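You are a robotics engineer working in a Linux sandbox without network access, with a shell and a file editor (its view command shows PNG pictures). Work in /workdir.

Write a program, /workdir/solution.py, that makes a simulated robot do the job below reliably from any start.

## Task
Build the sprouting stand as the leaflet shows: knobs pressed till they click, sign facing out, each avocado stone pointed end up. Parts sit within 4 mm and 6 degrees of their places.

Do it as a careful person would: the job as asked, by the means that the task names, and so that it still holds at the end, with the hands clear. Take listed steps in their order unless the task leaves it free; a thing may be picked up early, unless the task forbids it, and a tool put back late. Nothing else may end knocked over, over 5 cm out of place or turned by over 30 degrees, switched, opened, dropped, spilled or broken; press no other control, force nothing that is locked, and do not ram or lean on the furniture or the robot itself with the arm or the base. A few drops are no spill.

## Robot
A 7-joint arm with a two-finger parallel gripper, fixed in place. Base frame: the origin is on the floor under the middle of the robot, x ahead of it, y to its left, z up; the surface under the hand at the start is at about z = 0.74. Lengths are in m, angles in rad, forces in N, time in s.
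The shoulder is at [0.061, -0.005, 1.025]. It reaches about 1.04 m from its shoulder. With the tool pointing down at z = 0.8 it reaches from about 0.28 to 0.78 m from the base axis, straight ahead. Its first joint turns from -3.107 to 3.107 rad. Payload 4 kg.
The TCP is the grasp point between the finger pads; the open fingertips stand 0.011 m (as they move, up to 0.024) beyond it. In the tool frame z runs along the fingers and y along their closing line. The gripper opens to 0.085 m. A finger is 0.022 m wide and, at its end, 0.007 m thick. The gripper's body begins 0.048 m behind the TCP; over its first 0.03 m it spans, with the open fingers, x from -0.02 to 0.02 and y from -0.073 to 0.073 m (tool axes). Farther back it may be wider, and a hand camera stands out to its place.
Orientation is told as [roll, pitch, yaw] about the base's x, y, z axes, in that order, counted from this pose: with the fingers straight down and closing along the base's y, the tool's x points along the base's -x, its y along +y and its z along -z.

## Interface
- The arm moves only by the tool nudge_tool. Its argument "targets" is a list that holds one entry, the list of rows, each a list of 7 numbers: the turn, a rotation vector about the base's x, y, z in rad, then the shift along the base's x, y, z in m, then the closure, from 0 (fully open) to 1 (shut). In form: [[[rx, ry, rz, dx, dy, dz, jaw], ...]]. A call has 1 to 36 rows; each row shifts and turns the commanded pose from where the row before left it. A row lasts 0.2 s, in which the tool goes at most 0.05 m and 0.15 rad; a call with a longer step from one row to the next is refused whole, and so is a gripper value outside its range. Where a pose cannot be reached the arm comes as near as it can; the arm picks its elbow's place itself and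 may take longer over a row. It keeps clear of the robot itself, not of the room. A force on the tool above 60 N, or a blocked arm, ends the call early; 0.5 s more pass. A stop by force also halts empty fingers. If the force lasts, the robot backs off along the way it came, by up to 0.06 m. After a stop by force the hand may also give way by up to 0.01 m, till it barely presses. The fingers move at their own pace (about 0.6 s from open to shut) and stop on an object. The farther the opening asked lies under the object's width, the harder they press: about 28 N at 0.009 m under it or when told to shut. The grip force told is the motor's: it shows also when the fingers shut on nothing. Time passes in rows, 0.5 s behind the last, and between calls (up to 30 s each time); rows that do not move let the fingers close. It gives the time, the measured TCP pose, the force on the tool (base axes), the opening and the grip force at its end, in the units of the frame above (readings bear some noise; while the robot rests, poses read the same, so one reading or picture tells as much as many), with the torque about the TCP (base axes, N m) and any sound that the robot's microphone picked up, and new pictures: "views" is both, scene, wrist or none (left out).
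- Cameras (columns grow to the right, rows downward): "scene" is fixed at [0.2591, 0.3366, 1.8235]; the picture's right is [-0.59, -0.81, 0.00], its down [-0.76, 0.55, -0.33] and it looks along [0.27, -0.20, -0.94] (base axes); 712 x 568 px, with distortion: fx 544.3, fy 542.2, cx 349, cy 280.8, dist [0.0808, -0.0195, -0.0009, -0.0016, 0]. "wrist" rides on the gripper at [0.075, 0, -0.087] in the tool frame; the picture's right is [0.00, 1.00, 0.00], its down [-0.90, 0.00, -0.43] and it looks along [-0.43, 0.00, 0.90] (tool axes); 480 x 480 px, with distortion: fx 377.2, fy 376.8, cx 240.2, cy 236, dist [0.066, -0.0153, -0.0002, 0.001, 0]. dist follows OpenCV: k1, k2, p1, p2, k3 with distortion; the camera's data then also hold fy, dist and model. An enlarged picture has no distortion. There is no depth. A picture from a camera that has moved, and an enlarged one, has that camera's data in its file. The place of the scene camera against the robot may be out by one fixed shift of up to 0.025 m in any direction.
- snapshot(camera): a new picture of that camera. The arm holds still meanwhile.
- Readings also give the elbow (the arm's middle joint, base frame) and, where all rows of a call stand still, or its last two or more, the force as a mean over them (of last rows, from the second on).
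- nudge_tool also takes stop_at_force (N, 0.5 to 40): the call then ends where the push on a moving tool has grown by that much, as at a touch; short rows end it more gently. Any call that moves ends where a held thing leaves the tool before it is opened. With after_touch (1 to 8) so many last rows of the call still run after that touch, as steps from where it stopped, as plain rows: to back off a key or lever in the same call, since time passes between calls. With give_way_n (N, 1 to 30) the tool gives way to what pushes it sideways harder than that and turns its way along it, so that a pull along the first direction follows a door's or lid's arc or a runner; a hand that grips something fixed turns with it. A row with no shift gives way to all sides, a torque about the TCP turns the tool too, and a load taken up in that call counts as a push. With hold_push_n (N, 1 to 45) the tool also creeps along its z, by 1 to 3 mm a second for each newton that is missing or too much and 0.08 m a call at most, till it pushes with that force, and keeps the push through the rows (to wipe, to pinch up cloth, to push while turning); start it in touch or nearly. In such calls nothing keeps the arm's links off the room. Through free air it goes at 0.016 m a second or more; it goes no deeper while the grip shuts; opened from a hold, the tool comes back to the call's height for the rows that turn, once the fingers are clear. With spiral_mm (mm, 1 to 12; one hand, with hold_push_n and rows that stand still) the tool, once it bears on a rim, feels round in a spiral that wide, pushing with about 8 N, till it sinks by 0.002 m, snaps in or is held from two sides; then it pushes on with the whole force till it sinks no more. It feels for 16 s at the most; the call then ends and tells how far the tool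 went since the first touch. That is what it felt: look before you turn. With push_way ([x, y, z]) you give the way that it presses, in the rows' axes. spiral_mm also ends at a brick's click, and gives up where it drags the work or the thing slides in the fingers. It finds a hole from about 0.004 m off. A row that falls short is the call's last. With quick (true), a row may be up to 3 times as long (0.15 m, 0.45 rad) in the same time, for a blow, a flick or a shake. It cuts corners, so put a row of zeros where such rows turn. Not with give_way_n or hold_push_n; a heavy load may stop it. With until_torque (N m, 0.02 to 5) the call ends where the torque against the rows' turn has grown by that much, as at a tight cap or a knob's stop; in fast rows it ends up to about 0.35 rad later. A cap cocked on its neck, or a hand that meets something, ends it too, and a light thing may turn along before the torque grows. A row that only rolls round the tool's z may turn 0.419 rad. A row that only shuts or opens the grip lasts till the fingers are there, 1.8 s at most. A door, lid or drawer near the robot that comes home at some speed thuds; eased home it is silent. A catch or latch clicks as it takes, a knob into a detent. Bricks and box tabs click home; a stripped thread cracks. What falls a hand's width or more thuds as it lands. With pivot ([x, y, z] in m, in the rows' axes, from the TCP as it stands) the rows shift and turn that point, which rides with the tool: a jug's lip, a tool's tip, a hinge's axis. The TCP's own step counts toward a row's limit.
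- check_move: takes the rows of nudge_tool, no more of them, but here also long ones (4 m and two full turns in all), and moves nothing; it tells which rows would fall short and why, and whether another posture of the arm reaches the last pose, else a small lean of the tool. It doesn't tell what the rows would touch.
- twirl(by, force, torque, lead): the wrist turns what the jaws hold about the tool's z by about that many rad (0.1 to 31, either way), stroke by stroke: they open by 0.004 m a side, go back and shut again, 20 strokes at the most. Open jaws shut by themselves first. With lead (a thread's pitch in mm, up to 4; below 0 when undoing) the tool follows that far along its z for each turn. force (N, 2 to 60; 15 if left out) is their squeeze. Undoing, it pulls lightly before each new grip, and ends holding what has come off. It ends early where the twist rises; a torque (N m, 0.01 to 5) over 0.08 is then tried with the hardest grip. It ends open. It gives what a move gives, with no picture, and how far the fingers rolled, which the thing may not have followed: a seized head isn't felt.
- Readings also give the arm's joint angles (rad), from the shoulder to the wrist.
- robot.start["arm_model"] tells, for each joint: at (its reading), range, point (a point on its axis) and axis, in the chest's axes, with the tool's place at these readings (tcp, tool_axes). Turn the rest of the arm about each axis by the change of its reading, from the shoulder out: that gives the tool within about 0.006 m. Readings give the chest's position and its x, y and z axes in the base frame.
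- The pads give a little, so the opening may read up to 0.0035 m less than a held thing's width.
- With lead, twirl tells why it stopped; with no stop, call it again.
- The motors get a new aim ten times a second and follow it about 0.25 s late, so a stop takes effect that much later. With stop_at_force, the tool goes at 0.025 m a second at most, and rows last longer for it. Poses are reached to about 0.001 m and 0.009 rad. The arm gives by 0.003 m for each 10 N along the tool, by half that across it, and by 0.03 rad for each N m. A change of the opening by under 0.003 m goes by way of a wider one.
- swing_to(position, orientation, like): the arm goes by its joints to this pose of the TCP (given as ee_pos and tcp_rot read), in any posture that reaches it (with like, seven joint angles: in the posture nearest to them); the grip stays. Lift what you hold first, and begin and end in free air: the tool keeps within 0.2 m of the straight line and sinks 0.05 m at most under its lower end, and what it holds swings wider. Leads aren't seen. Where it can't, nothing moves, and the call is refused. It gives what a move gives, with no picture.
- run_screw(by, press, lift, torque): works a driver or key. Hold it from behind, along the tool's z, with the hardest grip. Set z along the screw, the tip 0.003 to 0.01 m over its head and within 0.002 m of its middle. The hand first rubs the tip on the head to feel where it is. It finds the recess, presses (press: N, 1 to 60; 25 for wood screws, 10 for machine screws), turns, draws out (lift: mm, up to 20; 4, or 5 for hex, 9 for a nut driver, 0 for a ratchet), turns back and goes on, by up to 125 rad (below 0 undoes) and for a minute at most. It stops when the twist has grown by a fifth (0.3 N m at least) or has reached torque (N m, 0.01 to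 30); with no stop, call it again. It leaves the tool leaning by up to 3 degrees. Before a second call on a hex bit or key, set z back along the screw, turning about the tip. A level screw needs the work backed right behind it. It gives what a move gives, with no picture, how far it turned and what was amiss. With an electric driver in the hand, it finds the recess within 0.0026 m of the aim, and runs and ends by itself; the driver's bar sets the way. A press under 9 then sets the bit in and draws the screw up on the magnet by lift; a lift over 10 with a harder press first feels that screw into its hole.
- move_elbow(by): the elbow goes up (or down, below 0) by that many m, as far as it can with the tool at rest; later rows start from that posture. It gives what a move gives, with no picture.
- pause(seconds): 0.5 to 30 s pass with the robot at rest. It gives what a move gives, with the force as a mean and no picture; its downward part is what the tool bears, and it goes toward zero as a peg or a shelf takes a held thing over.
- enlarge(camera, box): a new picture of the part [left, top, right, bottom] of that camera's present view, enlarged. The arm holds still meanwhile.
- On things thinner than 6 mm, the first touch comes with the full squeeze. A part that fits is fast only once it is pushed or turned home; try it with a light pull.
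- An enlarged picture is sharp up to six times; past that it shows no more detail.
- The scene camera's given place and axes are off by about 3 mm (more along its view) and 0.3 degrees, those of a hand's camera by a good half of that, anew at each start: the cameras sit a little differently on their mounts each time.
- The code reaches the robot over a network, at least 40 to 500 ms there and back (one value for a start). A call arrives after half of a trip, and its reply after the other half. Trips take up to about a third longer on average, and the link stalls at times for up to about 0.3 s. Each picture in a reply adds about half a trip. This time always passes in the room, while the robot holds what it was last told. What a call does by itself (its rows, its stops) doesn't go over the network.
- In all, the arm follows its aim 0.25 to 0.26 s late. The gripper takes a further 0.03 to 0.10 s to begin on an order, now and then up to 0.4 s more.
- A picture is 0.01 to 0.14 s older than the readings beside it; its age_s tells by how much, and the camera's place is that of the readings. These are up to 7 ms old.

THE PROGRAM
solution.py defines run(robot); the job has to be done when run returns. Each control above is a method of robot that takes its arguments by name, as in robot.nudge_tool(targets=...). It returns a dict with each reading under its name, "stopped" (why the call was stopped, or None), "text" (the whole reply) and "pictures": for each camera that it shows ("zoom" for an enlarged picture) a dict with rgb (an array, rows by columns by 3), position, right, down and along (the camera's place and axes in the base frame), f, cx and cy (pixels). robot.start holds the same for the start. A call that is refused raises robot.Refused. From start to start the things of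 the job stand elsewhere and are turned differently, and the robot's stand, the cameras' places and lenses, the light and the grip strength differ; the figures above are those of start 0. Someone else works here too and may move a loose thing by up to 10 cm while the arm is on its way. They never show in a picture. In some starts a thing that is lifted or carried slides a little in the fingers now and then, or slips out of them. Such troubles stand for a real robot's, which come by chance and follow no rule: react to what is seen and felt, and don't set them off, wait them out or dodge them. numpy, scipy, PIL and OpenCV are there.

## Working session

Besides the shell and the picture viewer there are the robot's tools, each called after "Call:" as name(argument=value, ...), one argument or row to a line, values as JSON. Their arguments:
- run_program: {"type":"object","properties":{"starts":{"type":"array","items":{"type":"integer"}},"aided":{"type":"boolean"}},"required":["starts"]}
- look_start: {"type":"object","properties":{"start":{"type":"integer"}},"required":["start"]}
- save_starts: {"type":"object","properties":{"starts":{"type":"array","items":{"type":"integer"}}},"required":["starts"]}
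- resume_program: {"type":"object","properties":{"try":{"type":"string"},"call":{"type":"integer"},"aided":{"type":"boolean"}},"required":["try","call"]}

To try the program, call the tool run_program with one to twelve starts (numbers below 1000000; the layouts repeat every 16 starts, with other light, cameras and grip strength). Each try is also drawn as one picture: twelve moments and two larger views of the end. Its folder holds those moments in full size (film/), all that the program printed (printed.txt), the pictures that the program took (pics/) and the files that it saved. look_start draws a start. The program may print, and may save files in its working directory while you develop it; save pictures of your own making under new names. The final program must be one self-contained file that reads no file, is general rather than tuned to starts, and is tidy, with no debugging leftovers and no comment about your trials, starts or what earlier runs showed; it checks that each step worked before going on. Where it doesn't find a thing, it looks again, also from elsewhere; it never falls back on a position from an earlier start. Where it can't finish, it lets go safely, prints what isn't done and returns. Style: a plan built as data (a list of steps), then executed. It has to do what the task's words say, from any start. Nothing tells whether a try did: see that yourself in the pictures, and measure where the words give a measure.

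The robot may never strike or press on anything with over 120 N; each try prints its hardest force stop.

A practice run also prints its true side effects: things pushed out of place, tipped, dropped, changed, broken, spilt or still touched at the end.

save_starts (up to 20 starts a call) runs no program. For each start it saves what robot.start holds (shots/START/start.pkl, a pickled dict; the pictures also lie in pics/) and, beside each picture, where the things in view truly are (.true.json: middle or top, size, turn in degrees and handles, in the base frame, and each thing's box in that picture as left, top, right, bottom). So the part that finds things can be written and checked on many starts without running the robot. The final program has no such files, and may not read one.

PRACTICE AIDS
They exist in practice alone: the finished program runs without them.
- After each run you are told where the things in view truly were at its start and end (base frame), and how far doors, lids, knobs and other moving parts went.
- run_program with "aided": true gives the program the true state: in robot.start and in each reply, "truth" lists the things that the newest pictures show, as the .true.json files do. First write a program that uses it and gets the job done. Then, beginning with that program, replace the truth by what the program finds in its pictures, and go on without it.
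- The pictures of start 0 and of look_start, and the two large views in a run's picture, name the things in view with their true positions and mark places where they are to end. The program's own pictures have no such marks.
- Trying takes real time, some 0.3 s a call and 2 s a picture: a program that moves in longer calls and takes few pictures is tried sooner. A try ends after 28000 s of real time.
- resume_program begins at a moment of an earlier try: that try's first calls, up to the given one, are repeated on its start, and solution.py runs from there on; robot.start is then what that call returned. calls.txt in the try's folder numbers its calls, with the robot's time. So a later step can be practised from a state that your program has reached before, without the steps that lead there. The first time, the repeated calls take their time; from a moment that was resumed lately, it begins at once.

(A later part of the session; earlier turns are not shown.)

```bash
cd /workdir; for s in 30 2; do echo "#### $s"; grep -v '^    send' runs/009_start$s/printed.txt | awk '/^==/{printf "\n"} {printf "%s |",$0}' | sed 's/  */ /g; s/held//g' | cut -c1-330 | head -8; done; grep -h -B1 -A3 'left the tool' runs/009*/printed.txt | cut -c1-250; grep -h "click\|thud" runs/009*/printed.txt | cut -c1-250
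```

```text
#### 30
 swing 0 8.2 [500. 200.4 999.8] F [-0.5, 0.2, -0.1] w 84.9 0.0 |
== board [0.554, 0.568, 0.79] lean 30 1.07 |  [ 0.2 0.5 -0.2] -3.0 0 w 73.8 |  [-0.2 0.5 0.1] -3.0 0 w 56.0 |  [0.3 0.5 0. ] -3.0 1 w 56.0 |  [ 0.5 0.7 -0.4] 90.0 1 w 56.0 | depth [0.1 0.6 0.3] | rel [120. 8. 57.] 90.0 0 [0.752, 0.842] |
== board [0.604, 0.565, 0.79] lean 35 1.26 |  [ 0.5 0. -0.8] -3.0 0 w 73.6 |  [ 0.3 0. -0.6] -3.0 0 w 55.8 |TROUBLE the part left the fingers |[([0.558, 0.105, 0.797], 90.0, 0), ([0.603, 0.566, 0.79], -3.0, 0)] |
== sign [0.502, 0.571, 0.774] lean 15 0.52 |  [ 0.3 0.7 -0.2] -93.0 0 w 22.2 |  [ 0.3 -0.1 0. ] -93.0 0 w 4.1 |  [0.2 0.2 0.3] -93.0 0 w 4.1 |  [-0.4 0.5 -0.2] -90.0 0 w 4.1 | depth [ 0.1 0.2 -0.2] | rel [ 0. -42. 41.] -90.0 0 [0.752, 0.81] |
== deck [0.682, 0.226, 0.758] lean 0 0.0 |  [-0.2 -0.3 -0.3] -92.0 0 w 75.8 |  [-0.2 -0.4 0.2] -92.0 0 w 57.7 |  [0.4 0. 0.1] -92.0 0 w 57.7 |  [-0.4 0.6 0.4] -90.0 0 w 57.7 | depth [ 1.1 -0.4 -1.5] | rel [ 1. 9. 62.] -90.0 12 [0.77, 0.834] |FAILED |
== knob [0.405, 0.336, 0.75] lean 0 0.0 |  [-0.4 0.4 0.4] -126.0 0 w 39.6 |  [-0.5 0.5 -0.5] -126.0 0 w 22.0 |  [-0.3 0.1 0.2] -127.0 0 w 22.0 |  [-0. 0.5 -0.9] -91.0 0 w 22.0 | depth [-0.3 0.1 2.7] | depth [0. 0.7 0.2] | depth [-0.4 0.7 0.1] | depth [ 0.9 1.6 -0.5] | depth [ 0.9 1.3 -1. ] | rel [115. 8. 101.] -91.0 4 [0.83, 0.8
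== knob [0.691, -0.135, 0.75] lean 0 0.0 |  [ 0.1 -0.2 -0.1] -93.0 0 w 39.7 |  [ 0.1 -0.1 0.2] -93.0 0 w 21.4 |  [-0.2 0.4 -0.6] -93.0 0 w 21.4 |TROUBLE the part left the fingers |[([0.558, 0.11, 0.841], -91.0, 4), ([0.556, 0.347, 0.923], 112.0, 4)] |
== beaker [0.775, -0.091, 0.786] lean 15 0.52 |  [-0.5 0.3 0. ] -104.0 0 w 62.3 |  [-0.6 -0. 0.8] -104.0 0 w 43.8 |  [-1.1 0.5 0.8] -104.0 0 w 43.8 |  [-0.7 -0.1 0.6] 23.0 0 w 43.8 | depth [-0.3 -0.4 22. ] | depth [-0.1 2. 15.3] | rel [ 0. 8. 76.] 22.0 2 [0.77, 0.863] |
#### 2
 swing 0 9.0 [ 499.7 200. 1000. ] F [-0.6, -0.1, 1.1] w 85.3 0.1 |NO PLAN board |NO PLAN board |
== sign [0.415, 0.639, 0.774] lean 15 0.52 |  [-0.2 -0.4 -0.3] -123.0 0 w 21.6 |  [-0.3 -0.3 -0.2] -123.0 0 w 4.1 |  [-0.4 -0.5 0. ] -123.0 0 w 4.1 |  [ 0.3 -0.1 -0.6] -92.0 0 w 4.1 | depth [0.2 0.4 0.1] | rel [ 0.4 -41. 41. ] -92.0 0 [0.752, 0.81] |
== deck [0.677, 0.287, 0.758] lean 0 0.15 |  [0. 0.3 1. ] -95.0 0 w 75.9 |  [-0.2 0.4 1.5] -95.0 0 w 57.9 |  [-0. 0.2 1.5] -95.0 0 w 57.9 |  [-0.7 1. 1.4] -92.0 0 w 57.9 | depth [ 0.3 0.4 -5.1] | rel [-1.3 8. 34. ] -92.0 0 [0.77, 0.778] |FAILED |
== knob [0.42, 0.394, 0.75] lean 0 0.0 |  [ 0.4 -0.3 -0.3] -136.0 0 w 40.0 |  [ 0.4 -0.3 -1.4] -136.0 0 w 22.1 |  [-0.1 0.1 -1.2] -136.0 0 w 22.1 |  [ 0.1 0.5 -1.9] -113.0 0 w 21.7 | depth [-0.3 -0.2 -3.5] | depth [ 0.4 -0.8 -15.5] | depth [ 0.4 -0.8 -15.1] | depth [ 0.4 -0.8 -15.2] | depth [ 0.4 -0.8 -15.2] | rel [120.8 8.2 48.
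== knob [0.513, 0.07, 0.75] lean 0 0.0 |  [ 0.4 -0.4 0.7] -174.0 0 w 40.0 |  [ 0.8 -0.2 -1.5] -174.0 1 w 22.0 |  [ 0.7 0.1 -1.1] -174.0 1 w 22.0 |  [ 0.7 -0.6 -2. ] -114.0 0 w 21.5 | depth [ 0.1 1.3 -4.6] | depth [ -0.4 1.1 -16. ] | depth [ -0.4 1.1 -15.1] | depth [ -0.4 1.1 -15.3] | depth [ -0.4 1.1 -15.2] | rel [-120.3 7.8 48.
== beaker [0.329, 0.155, 0.786] lean 0 0.09 |  [0. 0.3 0.9] 172.0 0 w 62.4 |  [0. 0.3 1. ] 172.0 0 w 44.3 |  [ 0.4 -0. 0.6] 172.0 0 w 44.3 |  [ 0.1 -0.2 0.7] 156.0 0 w 44.3 | depth [-0.2 0.6 1.1] | rel [-0.3 8. 76. ] 156.0 0 [0.77, 0.862] |
== beaker [0.708, 0.082, 0.786] lean 0 0.03 |  [-0.3 0.6 -0. ] -72.0 0 w 61.9 |  [-0. -0.3 0.1] -72.0 0 w 44.0 |  [-0. -0.2 0.5] -72.0 0 w 44.0 |  [ 0.3 0.1 -0.6] -92.0 0 w 44.0 | depth [ 0.2 -1.1 -0. ] | rel [72.7 8.5 76. ] -92.0 0 [0.77, 0.862] |
== beaker [0.437, 0.068, 0.786] lean 0 0.0 |  [-0.3 0.2 0.7] 130.0 0 w 62.1 |  [-0.3 0.4 1. ] 130.0 0 w 43.7 |  [-0. 0.5 0.5] 130.0 0 w 43.7 |  [-0.5 -0.6 0.6] -92.0 0 w 43.7 | depth [-1. -0.4 1. ] | rel [-71.3 7.5 76. ] -92.0 0 [0.77, 0.862] |
  held [ 0.9 -0.2  0.5] 133.0 1 w 36.3
    send 14  460.6 [662.9 469.7 968.7] F [-1.0, 0.6, -0.6] w 25.8 0.1 stopped in row 7: the held thing left the tool; the commande 
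TROUBLE the part left the fingers
[([0.559, 0.223, 0.881], -88.0, 4), ([0.558, 0.153, 0.881], -91.0, 4), ([0.682, 0.518, 0.763], 133.0, 0)]
    send 2  466.0 [665.4 467.5 970.1] F [0.2, 0.5, -0.9] w 70.3 0.0  
```

```bash
cd /workdir; grep -B3 -A2 'TROUBLE' runs/009_start30/printed.txt | cut -c1-200 | head -16; grep -A22 '== knob' runs/009_start14/printed.txt | cut -c1-190 | sed -n 10,24p;  python3 - <<'E'
import pickle,numpy as np
np.set_printoptions(precision=1,suppress=True,linewidth=170)
from scipy.spatial.transform import Rotation as Rot
R0=np.diag([-1.,1,-1])
log,LOG=pickle.load(open('runs/009_start30/log.pkl','rb'))
for i,r in enumerate(LOG):
    if r['stopped'] and 'left' in r['stopped']: print(r['text'][-400:])
keys=set(k for r in LOG for k in r); print(keys)
E
for s in 14 15 2 30; do echo "## $s"; grep 'held\|==' runs/009_start$s/printed.txt | awk '/^==/{printf "\n%s ",$2;n=0;next} {n++; if(n==4) printf "%s",$0}' | sed 's/  */ /g; s/held//' | tr '\n' '|'; echo; done
```

```text
    send 1  51.6 [598.9 565.3 811.7] F [-1.1, -0.5, -0.6] w 55.8 44.9  
  held [ 0.3  0.  -0.6] -3.0 0 w 55.8
    send 3  53.1 [597.8 565.6 852.4] F [0.6, 0.3, 1.1] w 43.7 0.0  
TROUBLE the part left the fingers
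[([0.558, 0.105, 0.797], 90.0, 0), ([0.603, 0.566, 0.79], -3.0, 0)]
    send 2  58.4 [597.8 565.7 852.1] F [-0.2, -0.4, -1.0] w 69.7 0.1  
--
    send 3  158.7 [ 691.3 -135.3  806.7] F [0.1, -0.6, 0.8] w 21.4 44.8  
  held [-0.2  0.4 -0.6] -93.0 0 w 21.4
    send 36  166.9 [556.  346.5 894.2] F [0.6, 0.3, 0.3] w 18.2 26.9  
TROUBLE the part left the fingers
[([0.558, 0.11, 0.841], -91.0, 4), ([0.556, 0.347, 0.923], 112.0, 4)]
    send 2  172.2 [556.1 346.4 894.2] F [0.4, 0.0, 0.3] w 70.3 0.1  ['heard: pop']
--
    send 3  458.3 [674.  509.3 820.6] F [-0.3, 0.6, -1.1] w 36.3 40.3  
  held [ 0.9 -0.2  0.5] 133.0 1 w 36.3
    send 15  110.1 [560.1 102.4 892.8] F [0.2, -0.5, 0.0] w 22.0 38.9  
  held [ 0.5 -0.2  0.5] -90.0 0 w 22.0
    send 3  111.5 [559.9 103.4 871.1] F [0.1, -0.4, 0.6] w 22.0 38.7  
    send 3  112.7 [558.9 104.6 872.3] F [-0.4, 0.0, -0.9] w 22.0 38.6  
    send 3  113.9 [556.5 104.7 872. ] F [1.1, -0.2, -0.3] w 22.0 39.2  
    send 3  115.2 [557.8 105.5 871.9] F [0.5, 0.1, -0.1] w 22.0 39.1  
    send 3  116.4 [557.8 105.5 872. ] F [0.0, -0.7, 0.0] w 22.0 38.3  
    send 4 {'stop_at_force': 6} 118.0 [558.  105.9 856.9] F [-0.5, -0.1, 0.4] w 22.0 38.5 stopped in row 4: the force on the tool changed by as much a ['heard: snap']
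  depth [0.  0.9 0.1]
    send 6 {'stop_at_force': 15} 119.8 [557.5 106.  857. ] F [-1.2, 0.2, 0.8] w 22.0 38.7 stopped in row 6: the force on the tool changed by as much a 
  depth [-0.5  1.   0.2]
    send 6 {'stop_at_force': 22} 121.9 [558.2 104.7 853.9] F [-1.0, 0.1, 3.4] w 22.0 38.3 stopped in row 6: the force on the tool changed by as much a 
  depth [ 0.2 -0.3 -2.9]
    send 5 {'stop_at_force': 30} 123.5 [558.6 105.5 853.7] F [-6.4, -1.7, 23.2] w 22.0 39.0  
--
width: 0.0258
grasp_force: 0.1
joint angles: [0.538, 0.897, -0.213, 0.813, 0.068, 1.016, 0.251]
elbow: [0.3442, 0.163, 1.2902]
joints allow a turn about the tool's z of: [3.665, -3.142]
chest position: [-0.0001, 0.0, 1.0248]
chest axes: [[1.0, -0.0005, -0.0001], [0.0005, 1.0, -0.0002], [0.0001, 0.0002, 1.0]]
stopped in row 7: the held thing left the tool; the commanded pose is now the measured one
{'stopped in row 8', 'stopped in row 5', 'ft_torque', 'truth', 'chest position', 'joint angles', 'stopped in row 14', 'elbow', 'stopped in row 7', 'clock', 'mean force', 'grip_width', 'tcp_rot', 'stopped in row 4', 'stopped in row 11', 'heard', 'stopped in row 6', "joints allow a turn about the tool's z of", 'ee_pos', 'chest axes', 'stopped', 'grasp_force', 'wrist_force', 'stopped in row 3', 'text', 'stopped in row 2', 'the tool went since the first touch'}
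## 14
|board  [-0.5 0.1 0.6] 90.0 0 w 56.0|board  [ 0.7 -0. -0.1] 89.0 0 w 56.2|sign  [ 0.4 -0.5 -0.4] -90.0 0 w 4.0|deck  [0.5 0.1 0.7] -90.0 0 w 57.8|knob  [ 0.5 -0.2 0.5] -90.0 0 w 22.0|knob  [ 0.1 -0.1 -0.3] 112.0 0 w 21.3|beaker  [-0. -0.5 0.8] 22.0 0 w 44.0|beaker  [ 0.3 -0.3 0.3] 157.0 0 w 44.3|beaker  [ 0.1 -0.2 -0.4] -135.0 0 w 44.0|collar  [ 0. -0.6 0.3] -90.0 0 w 54.2|collar  [-0.2 -0.4 1.5] 135.0 1 w 52.1|collar  [-0.5 -0.4 0.3] -135.0 1 w 51.9|stone  [-0.5 0.3 -1.6] -90.0 2 w 38.0|stone  [-0.2 -0.1 0.5] -90.0 1 w 37.8|stone  [ 0.8 0.3 -1. ] -180.0 1 w 36.7
## 15
|board  [ 1.2 -0.1 0.5] 91.0 0 w 56.1|board  [-1.5 -0.2 5. ] 91.0 2 w 55.9|sign  [ 0. -0. -0.3] -89.0 0 w 4.1|deck  [-0.1 0.5 5.3] -89.0 0 w 58.0|knob  [-0.2 -0.2 0.2] -89.0 0 w 21.9|knob  [ 0.5 -0.2 -1. ] 159.0 0 w 21.7|beaker  [ 0.4 -0.4 0.7] -66.0 0 w 44.1|beaker  [ 1. -0. -1.1] 158.0 0 w 43.9|beaker  [ 0.5 -0.6 1.2] -156.0 0 w 44.1|collar  [0.6 0.4 0.9] 159.0 0 w 53.0|collar  [1.1 0.3 0.4] 159.0 0 w 53.0|collar  [-0.8 0.4 -0.2] 23.0 0 w 53.4|stone  [0.6 0.3 0.3] -89.0 1 w 38.0|stone  [ 0.2 0.5 -1.9] -19.0 0 w 36.5|stone  [ 0.8 0.1 -0.2] -135.0 1 w 34.7
## 2
|sign  [ 0.3 -0.1 -0.6] -92.0 0 w 4.1|deck  [-0.7 1. 1.4] -92.0 0 w 57.9|knob  [ 0.1 0.5 -1.9] -113.0 0 w 21.7|knob  [ 0.7 -0.6 -2. ] -114.0 0 w 21.5|beaker  [ 0.1 -0.2 0.7] 156.0 0 w 44.3|beaker  [ 0.3 0.1 -0.6] -92.0 0 w 44.0|beaker  [-0.5 -0.6 0.6] -92.0 0 w 43.7|collar  [ 0.2 -0.1 -0.6] 133.0 1 w 52.5|collar  [-0.6 0.1 0.2] 156.0 0 w 52.8|collar  [-0.4 -0.6 -1.6] -99.0 1 w 53.7|stone  [-0.4 -0.7 -0.4] 155.0 1 w 36.7|stone  [ 0.5 -0.4 -0.7] -47.0 0 w 36.5|stone  [ 0.4 0.5 -0. ] 43.0 0 w 35.4
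## 30
|board  [ 0.5 0.7 -0.4] 90.0 1 w 56.0|board |sign  [-0.4 0.5 -0.2] -90.0 0 w 4.1|deck  [-0.4 0.6 0.4] -90.0 0 w 57.7|knob  [-0. 0.5 -0.9] -91.0 0 w 22.0|knob |beaker  [-0.7 -0.1 0.6] 23.0 0 w 43.8|beaker  [-0.4 -0.1 -0. ] 157.0 0 w 44.0|beaker  [-0.4 0.1 -0.2] -135.0 0 w 44.1|collar  [ 0.6 -0.2 -0. ] -90.0 0 w 54.2|collar  [-0.3 0.1 0.2] 135.0 0 w 52.0|collar  [-0.1 -0.1 -0.8] -135.0 0 w 52.2|stone  [ 0.5 -0.6 -0.9] -90.0 1 w 37.9|stone  [ 0.3 0.3 -0.8] -90.0 1 w 37.9|stone send 14 460.6 [662.9 469.7 968.7] F [-1.0, 0.6, -0.6] w 25.8 0.1 stopped in row 7: the  thing left the tool; the commande 
```

```bash
cd /workdir; cat > dev/moves.py <<'E'
import pickle,numpy as np,sys,glob
for f in sorted(glob.glob(sys.argv[1])):
    LOG=pickle.load(open(f,'rb'))[1]; out=[]
    for p,r in zip(LOG,LOG[1:]):
        for n in set(t['name'] for t in r['truth']):
            A=[t for t in p['truth'] if t['name']==n]; B=[t for t in r['truth'] if t['name']==n]
            new=[b for b in B if all(np.linalg.norm(np.subtract(a['centre'],b['centre']))>.004 for a in A)]
            old=[a for a in A if all(np.linalg.norm(np.subtract(a['centre'],b['centre']))>.004 for b in B)]
            new=[b for b in new if np.linalg.norm(np.subtract(b['centre'],r['ee_pos']))>.055]
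            if new and old:
                b=new[0]; a=min(old,key=lambda a:np.linalg.norm(np.subtract(a['centre'],b['centre'])))
                out.append(f"   t={r['clock']} {n.split()[-1]} {a['centre']} {a['yaw']} -> {b['centre']} {b['yaw']} T{b['tilt']} tcp {np.round(r['ee_pos'],2)} w {r['grip_width']}")
    print(f); print('\n'.join(out))
E
python3 dev/moves.py 'runs/009*/log.pkl'
```

```text
runs/009_start14/log.pkl

runs/009_start15/log.pkl

runs/009_start2/log.pkl
   t=55.9 deck [0.56, 0.293, 0.821] -92.0 -> [0.561, 0.293, 0.774] -92.0 T0 tcp [0.56 0.29 0.83] w 0.0658
   t=264.3 collar [0.558, 0.219, 0.897] 156.0 -> [0.561, 0.291, 0.864] 133.0 T0 tcp [0.56 0.22 0.89] w 0.0528
   t=302.3 collar [0.564, 0.363, 0.899] -99.0 -> [0.561, 0.291, 0.864] 133.0 T0 tcp [0.56 0.36 0.89] w 0.0537
runs/009_start30/log.pkl
   t=134.2 deck [0.559, 0.222, 0.802] -90.0 -> [0.558, 0.226, 0.82] -90.0 T3 tcp [0.56 0.11 0.86] w 0.022
   t=141.6 deck [0.559, 0.226, 0.819] -90.0 -> [0.559, 0.229, 0.813] -90.0 T6 tcp [0.56 0.11 0.86] w 0.0298
   t=172.2 knob [0.556, 0.347, 0.923] 112.0 -> [0.46, 0.407, 0.751] 136.0 T90 tcp [0.56 0.35 0.89] w 0.0703
   t=172.2 deck [0.559, 0.229, 0.813] -90.0 -> [0.559, 0.225, 0.802] -90.0 T12 tcp [0.56 0.35 0.89] w 0.0703
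   t=211.6 beaker [0.558, 0.226, 0.83] 23.0 -> [0.558, 0.225, 0.816] 22.0 T2 tcp [0.56 0.22 0.88] w 0.0515
   t=294.5 knob [0.557, 0.108, 0.843] -91.0 -> [0.558, 0.104, 0.843] -94.0 T5 tcp [0.56 0.29 0.86] w 0.0441
   t=294.5 deck [0.557, 0.225, 0.803] -90.0 -> [0.559, 0.221, 0.803] -91.0 T12 tcp [0.56 0.29 0.86] w 0.0441
   t=294.5 beaker [0.558, 0.225, 0.816] 21.0 -> [0.56, 0.221, 0.816] 14.0 T0 tcp [0.56 0.29 0.86] w 0.0441
   t=440.9 stone [0.559, 0.153, 0.923] -90.0 -> [0.559, 0.223, 0.881] -88.0 T4 tcp [0.56 0.15 0.91] w 0.0379
   t=460.6 stone [0.682, 0.517, 0.803] 133.0 -> [0.682, 0.518, 0.763] 133.0 T0 tcp [0.66 0.47 0.97] w 0.0258
```

```bash
cd /workdir && ls -la . src dev runs shots | head -100 && cat src/a_base.py src/b_arm.py
```

```text
.:
total 52
drwxr-xr-x  8 agent agent  4096 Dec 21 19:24 .
drwxr-xr-x 22 root  root   4096 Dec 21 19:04 ..
drwxr-xr-x  2 agent agent  4096 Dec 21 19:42 dev
drwxr-xr-x  2 agent agent  4096 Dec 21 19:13 pics
drwxr-xr-x 13 agent agent  4096 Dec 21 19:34 runs
drwxr-xr-x 18 agent agent  4096 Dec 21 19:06 shots
-rw-r--r--  1 agent agent 15655 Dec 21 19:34 solution.py
drwxr-xr-x  2 agent agent  4096 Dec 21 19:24 src
drwxr-xr-x  3 agent agent  4096 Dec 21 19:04 start0
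-rw-r--r--  1 agent agent   616 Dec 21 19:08 tools_dump.py

dev:
total 56
drwxr-xr-x 2 agent agent 4096 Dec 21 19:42 .
drwxr-xr-x 8 agent agent 4096 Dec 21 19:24 ..
-rw-r--r-- 1 agent agent 3687 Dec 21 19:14 cal0.py
-rw-r--r-- 1 agent agent 1014 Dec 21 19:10 e1.py
-rw-r--r-- 1 agent agent 1959 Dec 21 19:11 e2.py
-rw-r--r-- 1 agent agent 1598 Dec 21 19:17 e3.py
-rw-r--r-- 1 agent agent 1783 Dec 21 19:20 e4.py
-rw-r--r-- 1 agent agent  716 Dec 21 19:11 mont.py
-rw-r--r-- 1 agent agent  962 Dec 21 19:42 moves.py
-rw-r--r-- 1 agent agent 5846 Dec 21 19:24 q1.py
-rw-r--r-- 1 agent agent 6438 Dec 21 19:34 q2.py
-rw-r--r-- 1 agent agent 1536 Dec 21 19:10 x0.py

runs:
total 52
drwxr-xr-x 13 agent agent 4096 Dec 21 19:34 .
drwxr-xr-x  8 agent agent 4096 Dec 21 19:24 ..
drwxr-xr-x  4 agent agent 4096 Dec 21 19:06 002_start0
drwxr-xr-x  4 agent agent 4096 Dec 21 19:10 003_start14
drwxr-xr-x  4 agent agent 4096 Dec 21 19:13 004_start14
drwxr-xr-x  4 agent agent 4096 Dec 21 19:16 005_start14
drwxr-xr-x  4 agent agent 4096 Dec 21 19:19 006_start13
drwxr-xr-x  4 agent agent 4096 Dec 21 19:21 007_start14
drwxr-xr-x  4 agent agent 4096 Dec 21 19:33 008_start14
drwxr-xr-x  4 agent agent 4096 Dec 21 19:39 009_start14
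drwxr-xr-x  4 agent agent 4096 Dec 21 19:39 009_start15
drwxr-xr-x  4 agent agent 4096 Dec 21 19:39 009_start2
drwxr-xr-x  4 agent agent 4096 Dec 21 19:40 009_start30

shots:
total 72
drwxr-xr-x 18 agent agent 4096 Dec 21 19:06 .
drwxr-xr-x  8 agent agent 4096 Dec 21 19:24 ..
drwxr-xr-x  3 agent agent 4096 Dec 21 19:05 0
drwxr-xr-x  3 agent agent 4096 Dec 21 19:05 1
drwxr-xr-x  3 agent agent 4096 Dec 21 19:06 10
drwxr-xr-x  3 agent agent 4096 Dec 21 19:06 11
drwxr-xr-x  3 agent agent 4096 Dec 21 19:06 12
drwxr-xr-x  3 agent agent 4096 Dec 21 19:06 13
drwxr-xr-x  3 agent agent 4096 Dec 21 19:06 14
drwxr-xr-x  3 agent agent 4096 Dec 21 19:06 15
drwxr-xr-x  3 agent agent 4096 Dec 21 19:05 2
drwxr-xr-x  3 agent agent 4096 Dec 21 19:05 3
drwxr-xr-x  3 agent agent 4096 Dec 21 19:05 4
drwxr-xr-x  3 agent agent 4096 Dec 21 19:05 5
drwxr-xr-x  3 agent agent 4096 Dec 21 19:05 6
drwxr-xr-x  3 agent agent 4096 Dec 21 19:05 7
drwxr-xr-x  3 agent agent 4096 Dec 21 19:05 8
drwxr-xr-x  3 agent agent 4096 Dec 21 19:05 9

src:
total 20
drwxr-xr-x 2 agent agent 4096 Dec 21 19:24 .
drwxr-xr-x 8 agent agent 4096 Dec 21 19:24 ..
-rw-r--r-- 1 agent agent 2492 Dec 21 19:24 a_base.py
-rw-r--r-- 1 agent agent 6725 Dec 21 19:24 b_arm.py
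"""Builds the sprouting stand of the leaflet: end boards, sign, deck, knobs, beakers, collars, stones.

Poses are 4 x 4 matrices in the robot's base frame, lengths in m. A part's own frame has its origin in
the middle of its underside and z pointing up as the part sits in the finished stand.
"""
from dataclasses import dataclass, field

import cv2
import numpy as np
from scipy import ndimage
from scipy.optimize import least_squares
from scipy.spatial.transform import Rotation

MM = 0.001
DEG = np.pi / 180
UP = np.array([0.0, 0.0, 1.0])
FINGERS_DOWN = np.diag([-1.0, 1.0, -1.0])


class Trouble(Exception):
    """A step did not go as it should."""


class Dropped(Trouble):
    """The held part has left the fingers."""


# ---------------------------------------------------------------- poses

def turn(vector):
    return cv2.Rodrigues(np.asarray(vector, float))[0]


def turn_of(matrix):
    return Rotation.from_matrix(matrix[:3, :3]).as_rotvec()


def about_z(angle):
    return turn([0, 0, angle])


def about_y(angle):
    return turn([0, angle, 0])


def pose(position=(0, 0, 0), rotation=None):
    result = np.eye(4)
    result[:3, 3] = position
    if rotation is not None:
        result[:3, :3] = rotation
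    return result


def inverse(frame):
    return pose(-frame[:3, :3].T @ frame[:3, 3], frame[:3, :3].T)


def apply(frame, points):
    return np.asarray(points) @ frame[:3, :3].T + frame[:3, 3]


def shifted(frame, shift):
    return pose(frame[:3, 3] + shift, frame[:3, :3])


def raised(frame, height):
    return shifted(frame, UP * height)


def unit(vectors):
    vectors = np.asarray(vectors, float)
    return vectors / np.maximum(np.linalg.norm(vectors, axis=-1, keepdims=True), 1e-12)


def length(vector):
    return float(np.linalg.norm(vector))


def wrap(angle):
    return (angle + np.pi) % (2 * np.pi) - np.pi


def heading(frame):
    return np.arctan2(frame[1, 0], frame[0, 0])


def angle_between(a, b):
    return float(np.arccos(np.clip(unit(a) @ unit(b), -1, 1)))


def aligning(a, b):
    """The smallest rotation that takes direction a to direction b."""
    axis = np.cross(a, b)
    if length(axis) < 1e-9:
        return np.eye(3) if np.dot(a, b) > 0 else turn(np.pi * unit(np.cross(a, [0.6, 0.8, 0.1])))
    return turn(unit(axis) * angle_between(a, b))


def tool_axes(yaw, lean=0.0):
    """Fingers down, leaning about their closing line (above 0: camera on the upper side)."""
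    return about_z(yaw) @ about_y(lean) @ FINGERS_DOWN


# ---------------------------------------------------------------- arm

FULL_OPENING = 0.0852
PAD_HALF_WIDTH = 0.011


def fingertip(opening):
    """How far the fingertips stand beyond the TCP at this opening."""
    return 0.011 + 0.93 * (np.sqrt(0.0572 ** 2 - (opening / 2 - 0.005) ** 2) - 0.0431)


class Arm:
    """Motion, readings and the elbow-up kinematics that the planning relies on."""

    def __init__(self, robot):
        self.robot = robot
        model = robot.start["arm_model"]
        joints = np.array(model["point"])
        self.shoulder = joints[1] + robot.start["chest position"]
        self.upper_arm = length(joints[3] - joints[1])
        self.forearm = length(joints[5] - joints[3])
        self.hand_length = length(np.array(model["tcp"]) - joints[5])
        self.jaw = 0.0
        self.holding = None
        self.read(robot.start)
        self.aim = self.tool.copy()

    def read(self, reply):
        self.reply = reply
        self.tool = pose(reply["ee_pos"], Rotation.from_euler("xyz", reply["tcp_rot"]).as_matrix() @ FINGERS_DOWN)
        self.force = np.array(reply["wrist_force"])
        self.opening = reply["grip_width"]
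        self.joints = np.array(reply["joint angles"])
        return reply

    def wrist(self, tool):
        return tool[:3, 3] - self.hand_length * tool[:3, 2]

    def posture(self, tool):
        """Joint angles for this pose with the elbow straight up, or None out of reach."""
        reach = self.wrist(tool) - self.shoulder
        a, b, d = self.upper_arm, self.forearm, length(reach)
        bend = (d * d - a * a - b * b) / (2 * a * b)
        if abs(bend) >= 1:
            return None
        q1, q4 = np.arctan2(reach[1], reach[0]), np.arccos(bend)
        q2 = np.arccos(reach[2] / d) - np.arctan2(b * np.sin(q4), a + b * np.cos(q4))
        m = (about_z(q1) @ about_y(q2 + q4)).T @ tool[:3, :3] @ about_z(np.pi)
        return np.array([q1, q2, 0.0, q4, -np.arctan2(m[1, 2], m[0, 2]),
                         np.arccos(np.clip(m[2, 2], -1, 1)), -np.arctan2(m[2, 1], -m[2, 0])])

    def strain(self, tool):
        """0 for an easy pose, growing toward the joints' ends and the straight wrist, infinite beyond."""
        q = self.posture(tool)
        if q is None:
            return np.inf
        room = np.array([(q[3] - 0.25) / 0.3, (2.47 - q[3]) / 0.25, (q[5] - 0.2) / 0.4, (1.99 - q[5]) / 0.2,
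                         (1.9 - abs(q[4])) / 0.8, (2.85 - abs(q[6])) / 0.8])
        return np.inf if room.min() < 0 else float(np.sum(np.clip(1 - room, 0, 1) ** 2))

    def rows_through(self, poses, step):
        rows, last = [], self.aim
        for goal in poses:
            shift, spin = goal[:3, 3] - last[:3, 3], turn_of(goal[:3, :3] @ last[:3, :3].T)
            count = max(1, int(np.ceil(max(length(shift) / step, length(spin) / min(0.14, 4 * step)))))
            rows += [[*(spin / count).tolist(), *(shift / count).tolist(), self.jaw]] * count
            last = goal
        return rows

    def rest_rows(self, count):
        return [[0.0] * 6 + [self.jaw]] * count

    def send(self, rows, **options):
        """One call; returns why it ended early, or None."""
        reply = self.read(self.robot.nudge_tool(targets=[rows], **options))
        trace("send", len(rows), options, reply)
        if reply["stopped"] or "out of reach" in reply["text"]:
            self.aim = self.tool.copy()
        if self.holding and self.opening < self.holding:
            self.holding = None
            raise Dropped("the part left the fingers")
        return reply["stopped"] or ("out of reach" if "out of reach" in reply["text"] else None)

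    def move(self, *poses, step=0.04, rest=0, **options):
        """Straight moves through the poses; returns why they ended early, or None."""
        rows = self.rows_through(poses, step) + self.rest_rows(rest)
        self.aim = poses[-1].copy()
        for first in range(0, len(rows), 36):
            stopped = self.send(rows[first:first + 36], **options)
            if stopped:
                return stopped
        return None

    def go(self, *poses, **options):
        stopped = self.move(*poses, **options)
        if stopped:
            raise Trouble(f"a move ended early ({stopped})")

    def trim(self, goal, tolerance=0.5 * MM):
        """Works off the landing error that the readings show."""
        for _ in range(4):
            miss, twist = goal[:3, 3] - self.tool[:3, 3], turn_of(goal[:3, :3] @ self.tool[:3, :3].T)
            if length(miss * [1, 1, 0.5]) < tolerance and length(twist) < 0.007:
                break
            self.send([[*(twist * (length(twist) > 0.007)).tolist(), *(0.8 * miss).tolist(), self.jaw]]
                      + self.rest_rows(2))
        self.aim = goal.copy()

    def set_opening(self, opening, rest=1):
        self.jaw = float(np.clip(1 - opening / FULL_OPENING, 0, 1))
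        return self.send(self.rest_rows(1 + rest))

    def pause(self):
        self.read(self.robot.pause(seconds=0.5))
        return self.force

    def swing(self, goal):
        angles = Rotation.from_matrix(goal[:3, :3] @ FINGERS_DOWN).as_euler("xyz")
        self.read(self.robot.swing_to(position=goal[:3, 3].tolist(), orientation=angles.tolist(),
                                      like=self.posture(goal).tolist()))
        trace("swing", 0, {}, self.reply)
        self.aim = self.tool.copy()

    def sweep(self, start, end):
        """Poses from start to end: the wrist goes round the shoulder, and the last joint stays in its range."""
        ends = [self.wrist(tool) - self.shoulder for tool in (start, end)]
        radii = [np.hypot(w[0], w[1]) for w in ends]
        bearings = [np.arctan2(w[1], w[0]) for w in ends]
        leans = [turn_of(aligning(-UP, tool[:3, 2])) for tool in (start, end)]
        yaws = [b + wrap(heading(turn(-lean) @ tool[:3, :3]) - b)
                for b, lean, tool in zip(bearings, leans, (start, end))]
        leans = [about_z(-yaw) @ lean for yaw, lean in zip(yaws, leans)]
        count = 1 + int(max(length(end[:3, 3] - start[:3, 3]) / 0.035, abs(yaws[1] - yaws[0]) / 0.12,
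                            length(leans[1] - leans[0]) / 0.1))
        poses = []
        for share in np.arange(1, count + 1) / count:
            def mix(pair):
                return pair[0] + share * (pair[1] - pair[0])
            axes = about_z(mix(yaws)) @ turn(mix(leans)) @ np.diag([1.0, -1.0, -1.0])
            wrist = self.shoulder + [mix(radii) * np.cos(mix(bearings)), mix(radii) * np.sin(mix(bearings)), 0]
            position = wrist + self.hand_length * axes[:, 2]
            position[2] = mix([start[2, 3], end[2, 3]])
            poses.append(pose(position, axes))
        return poses
```

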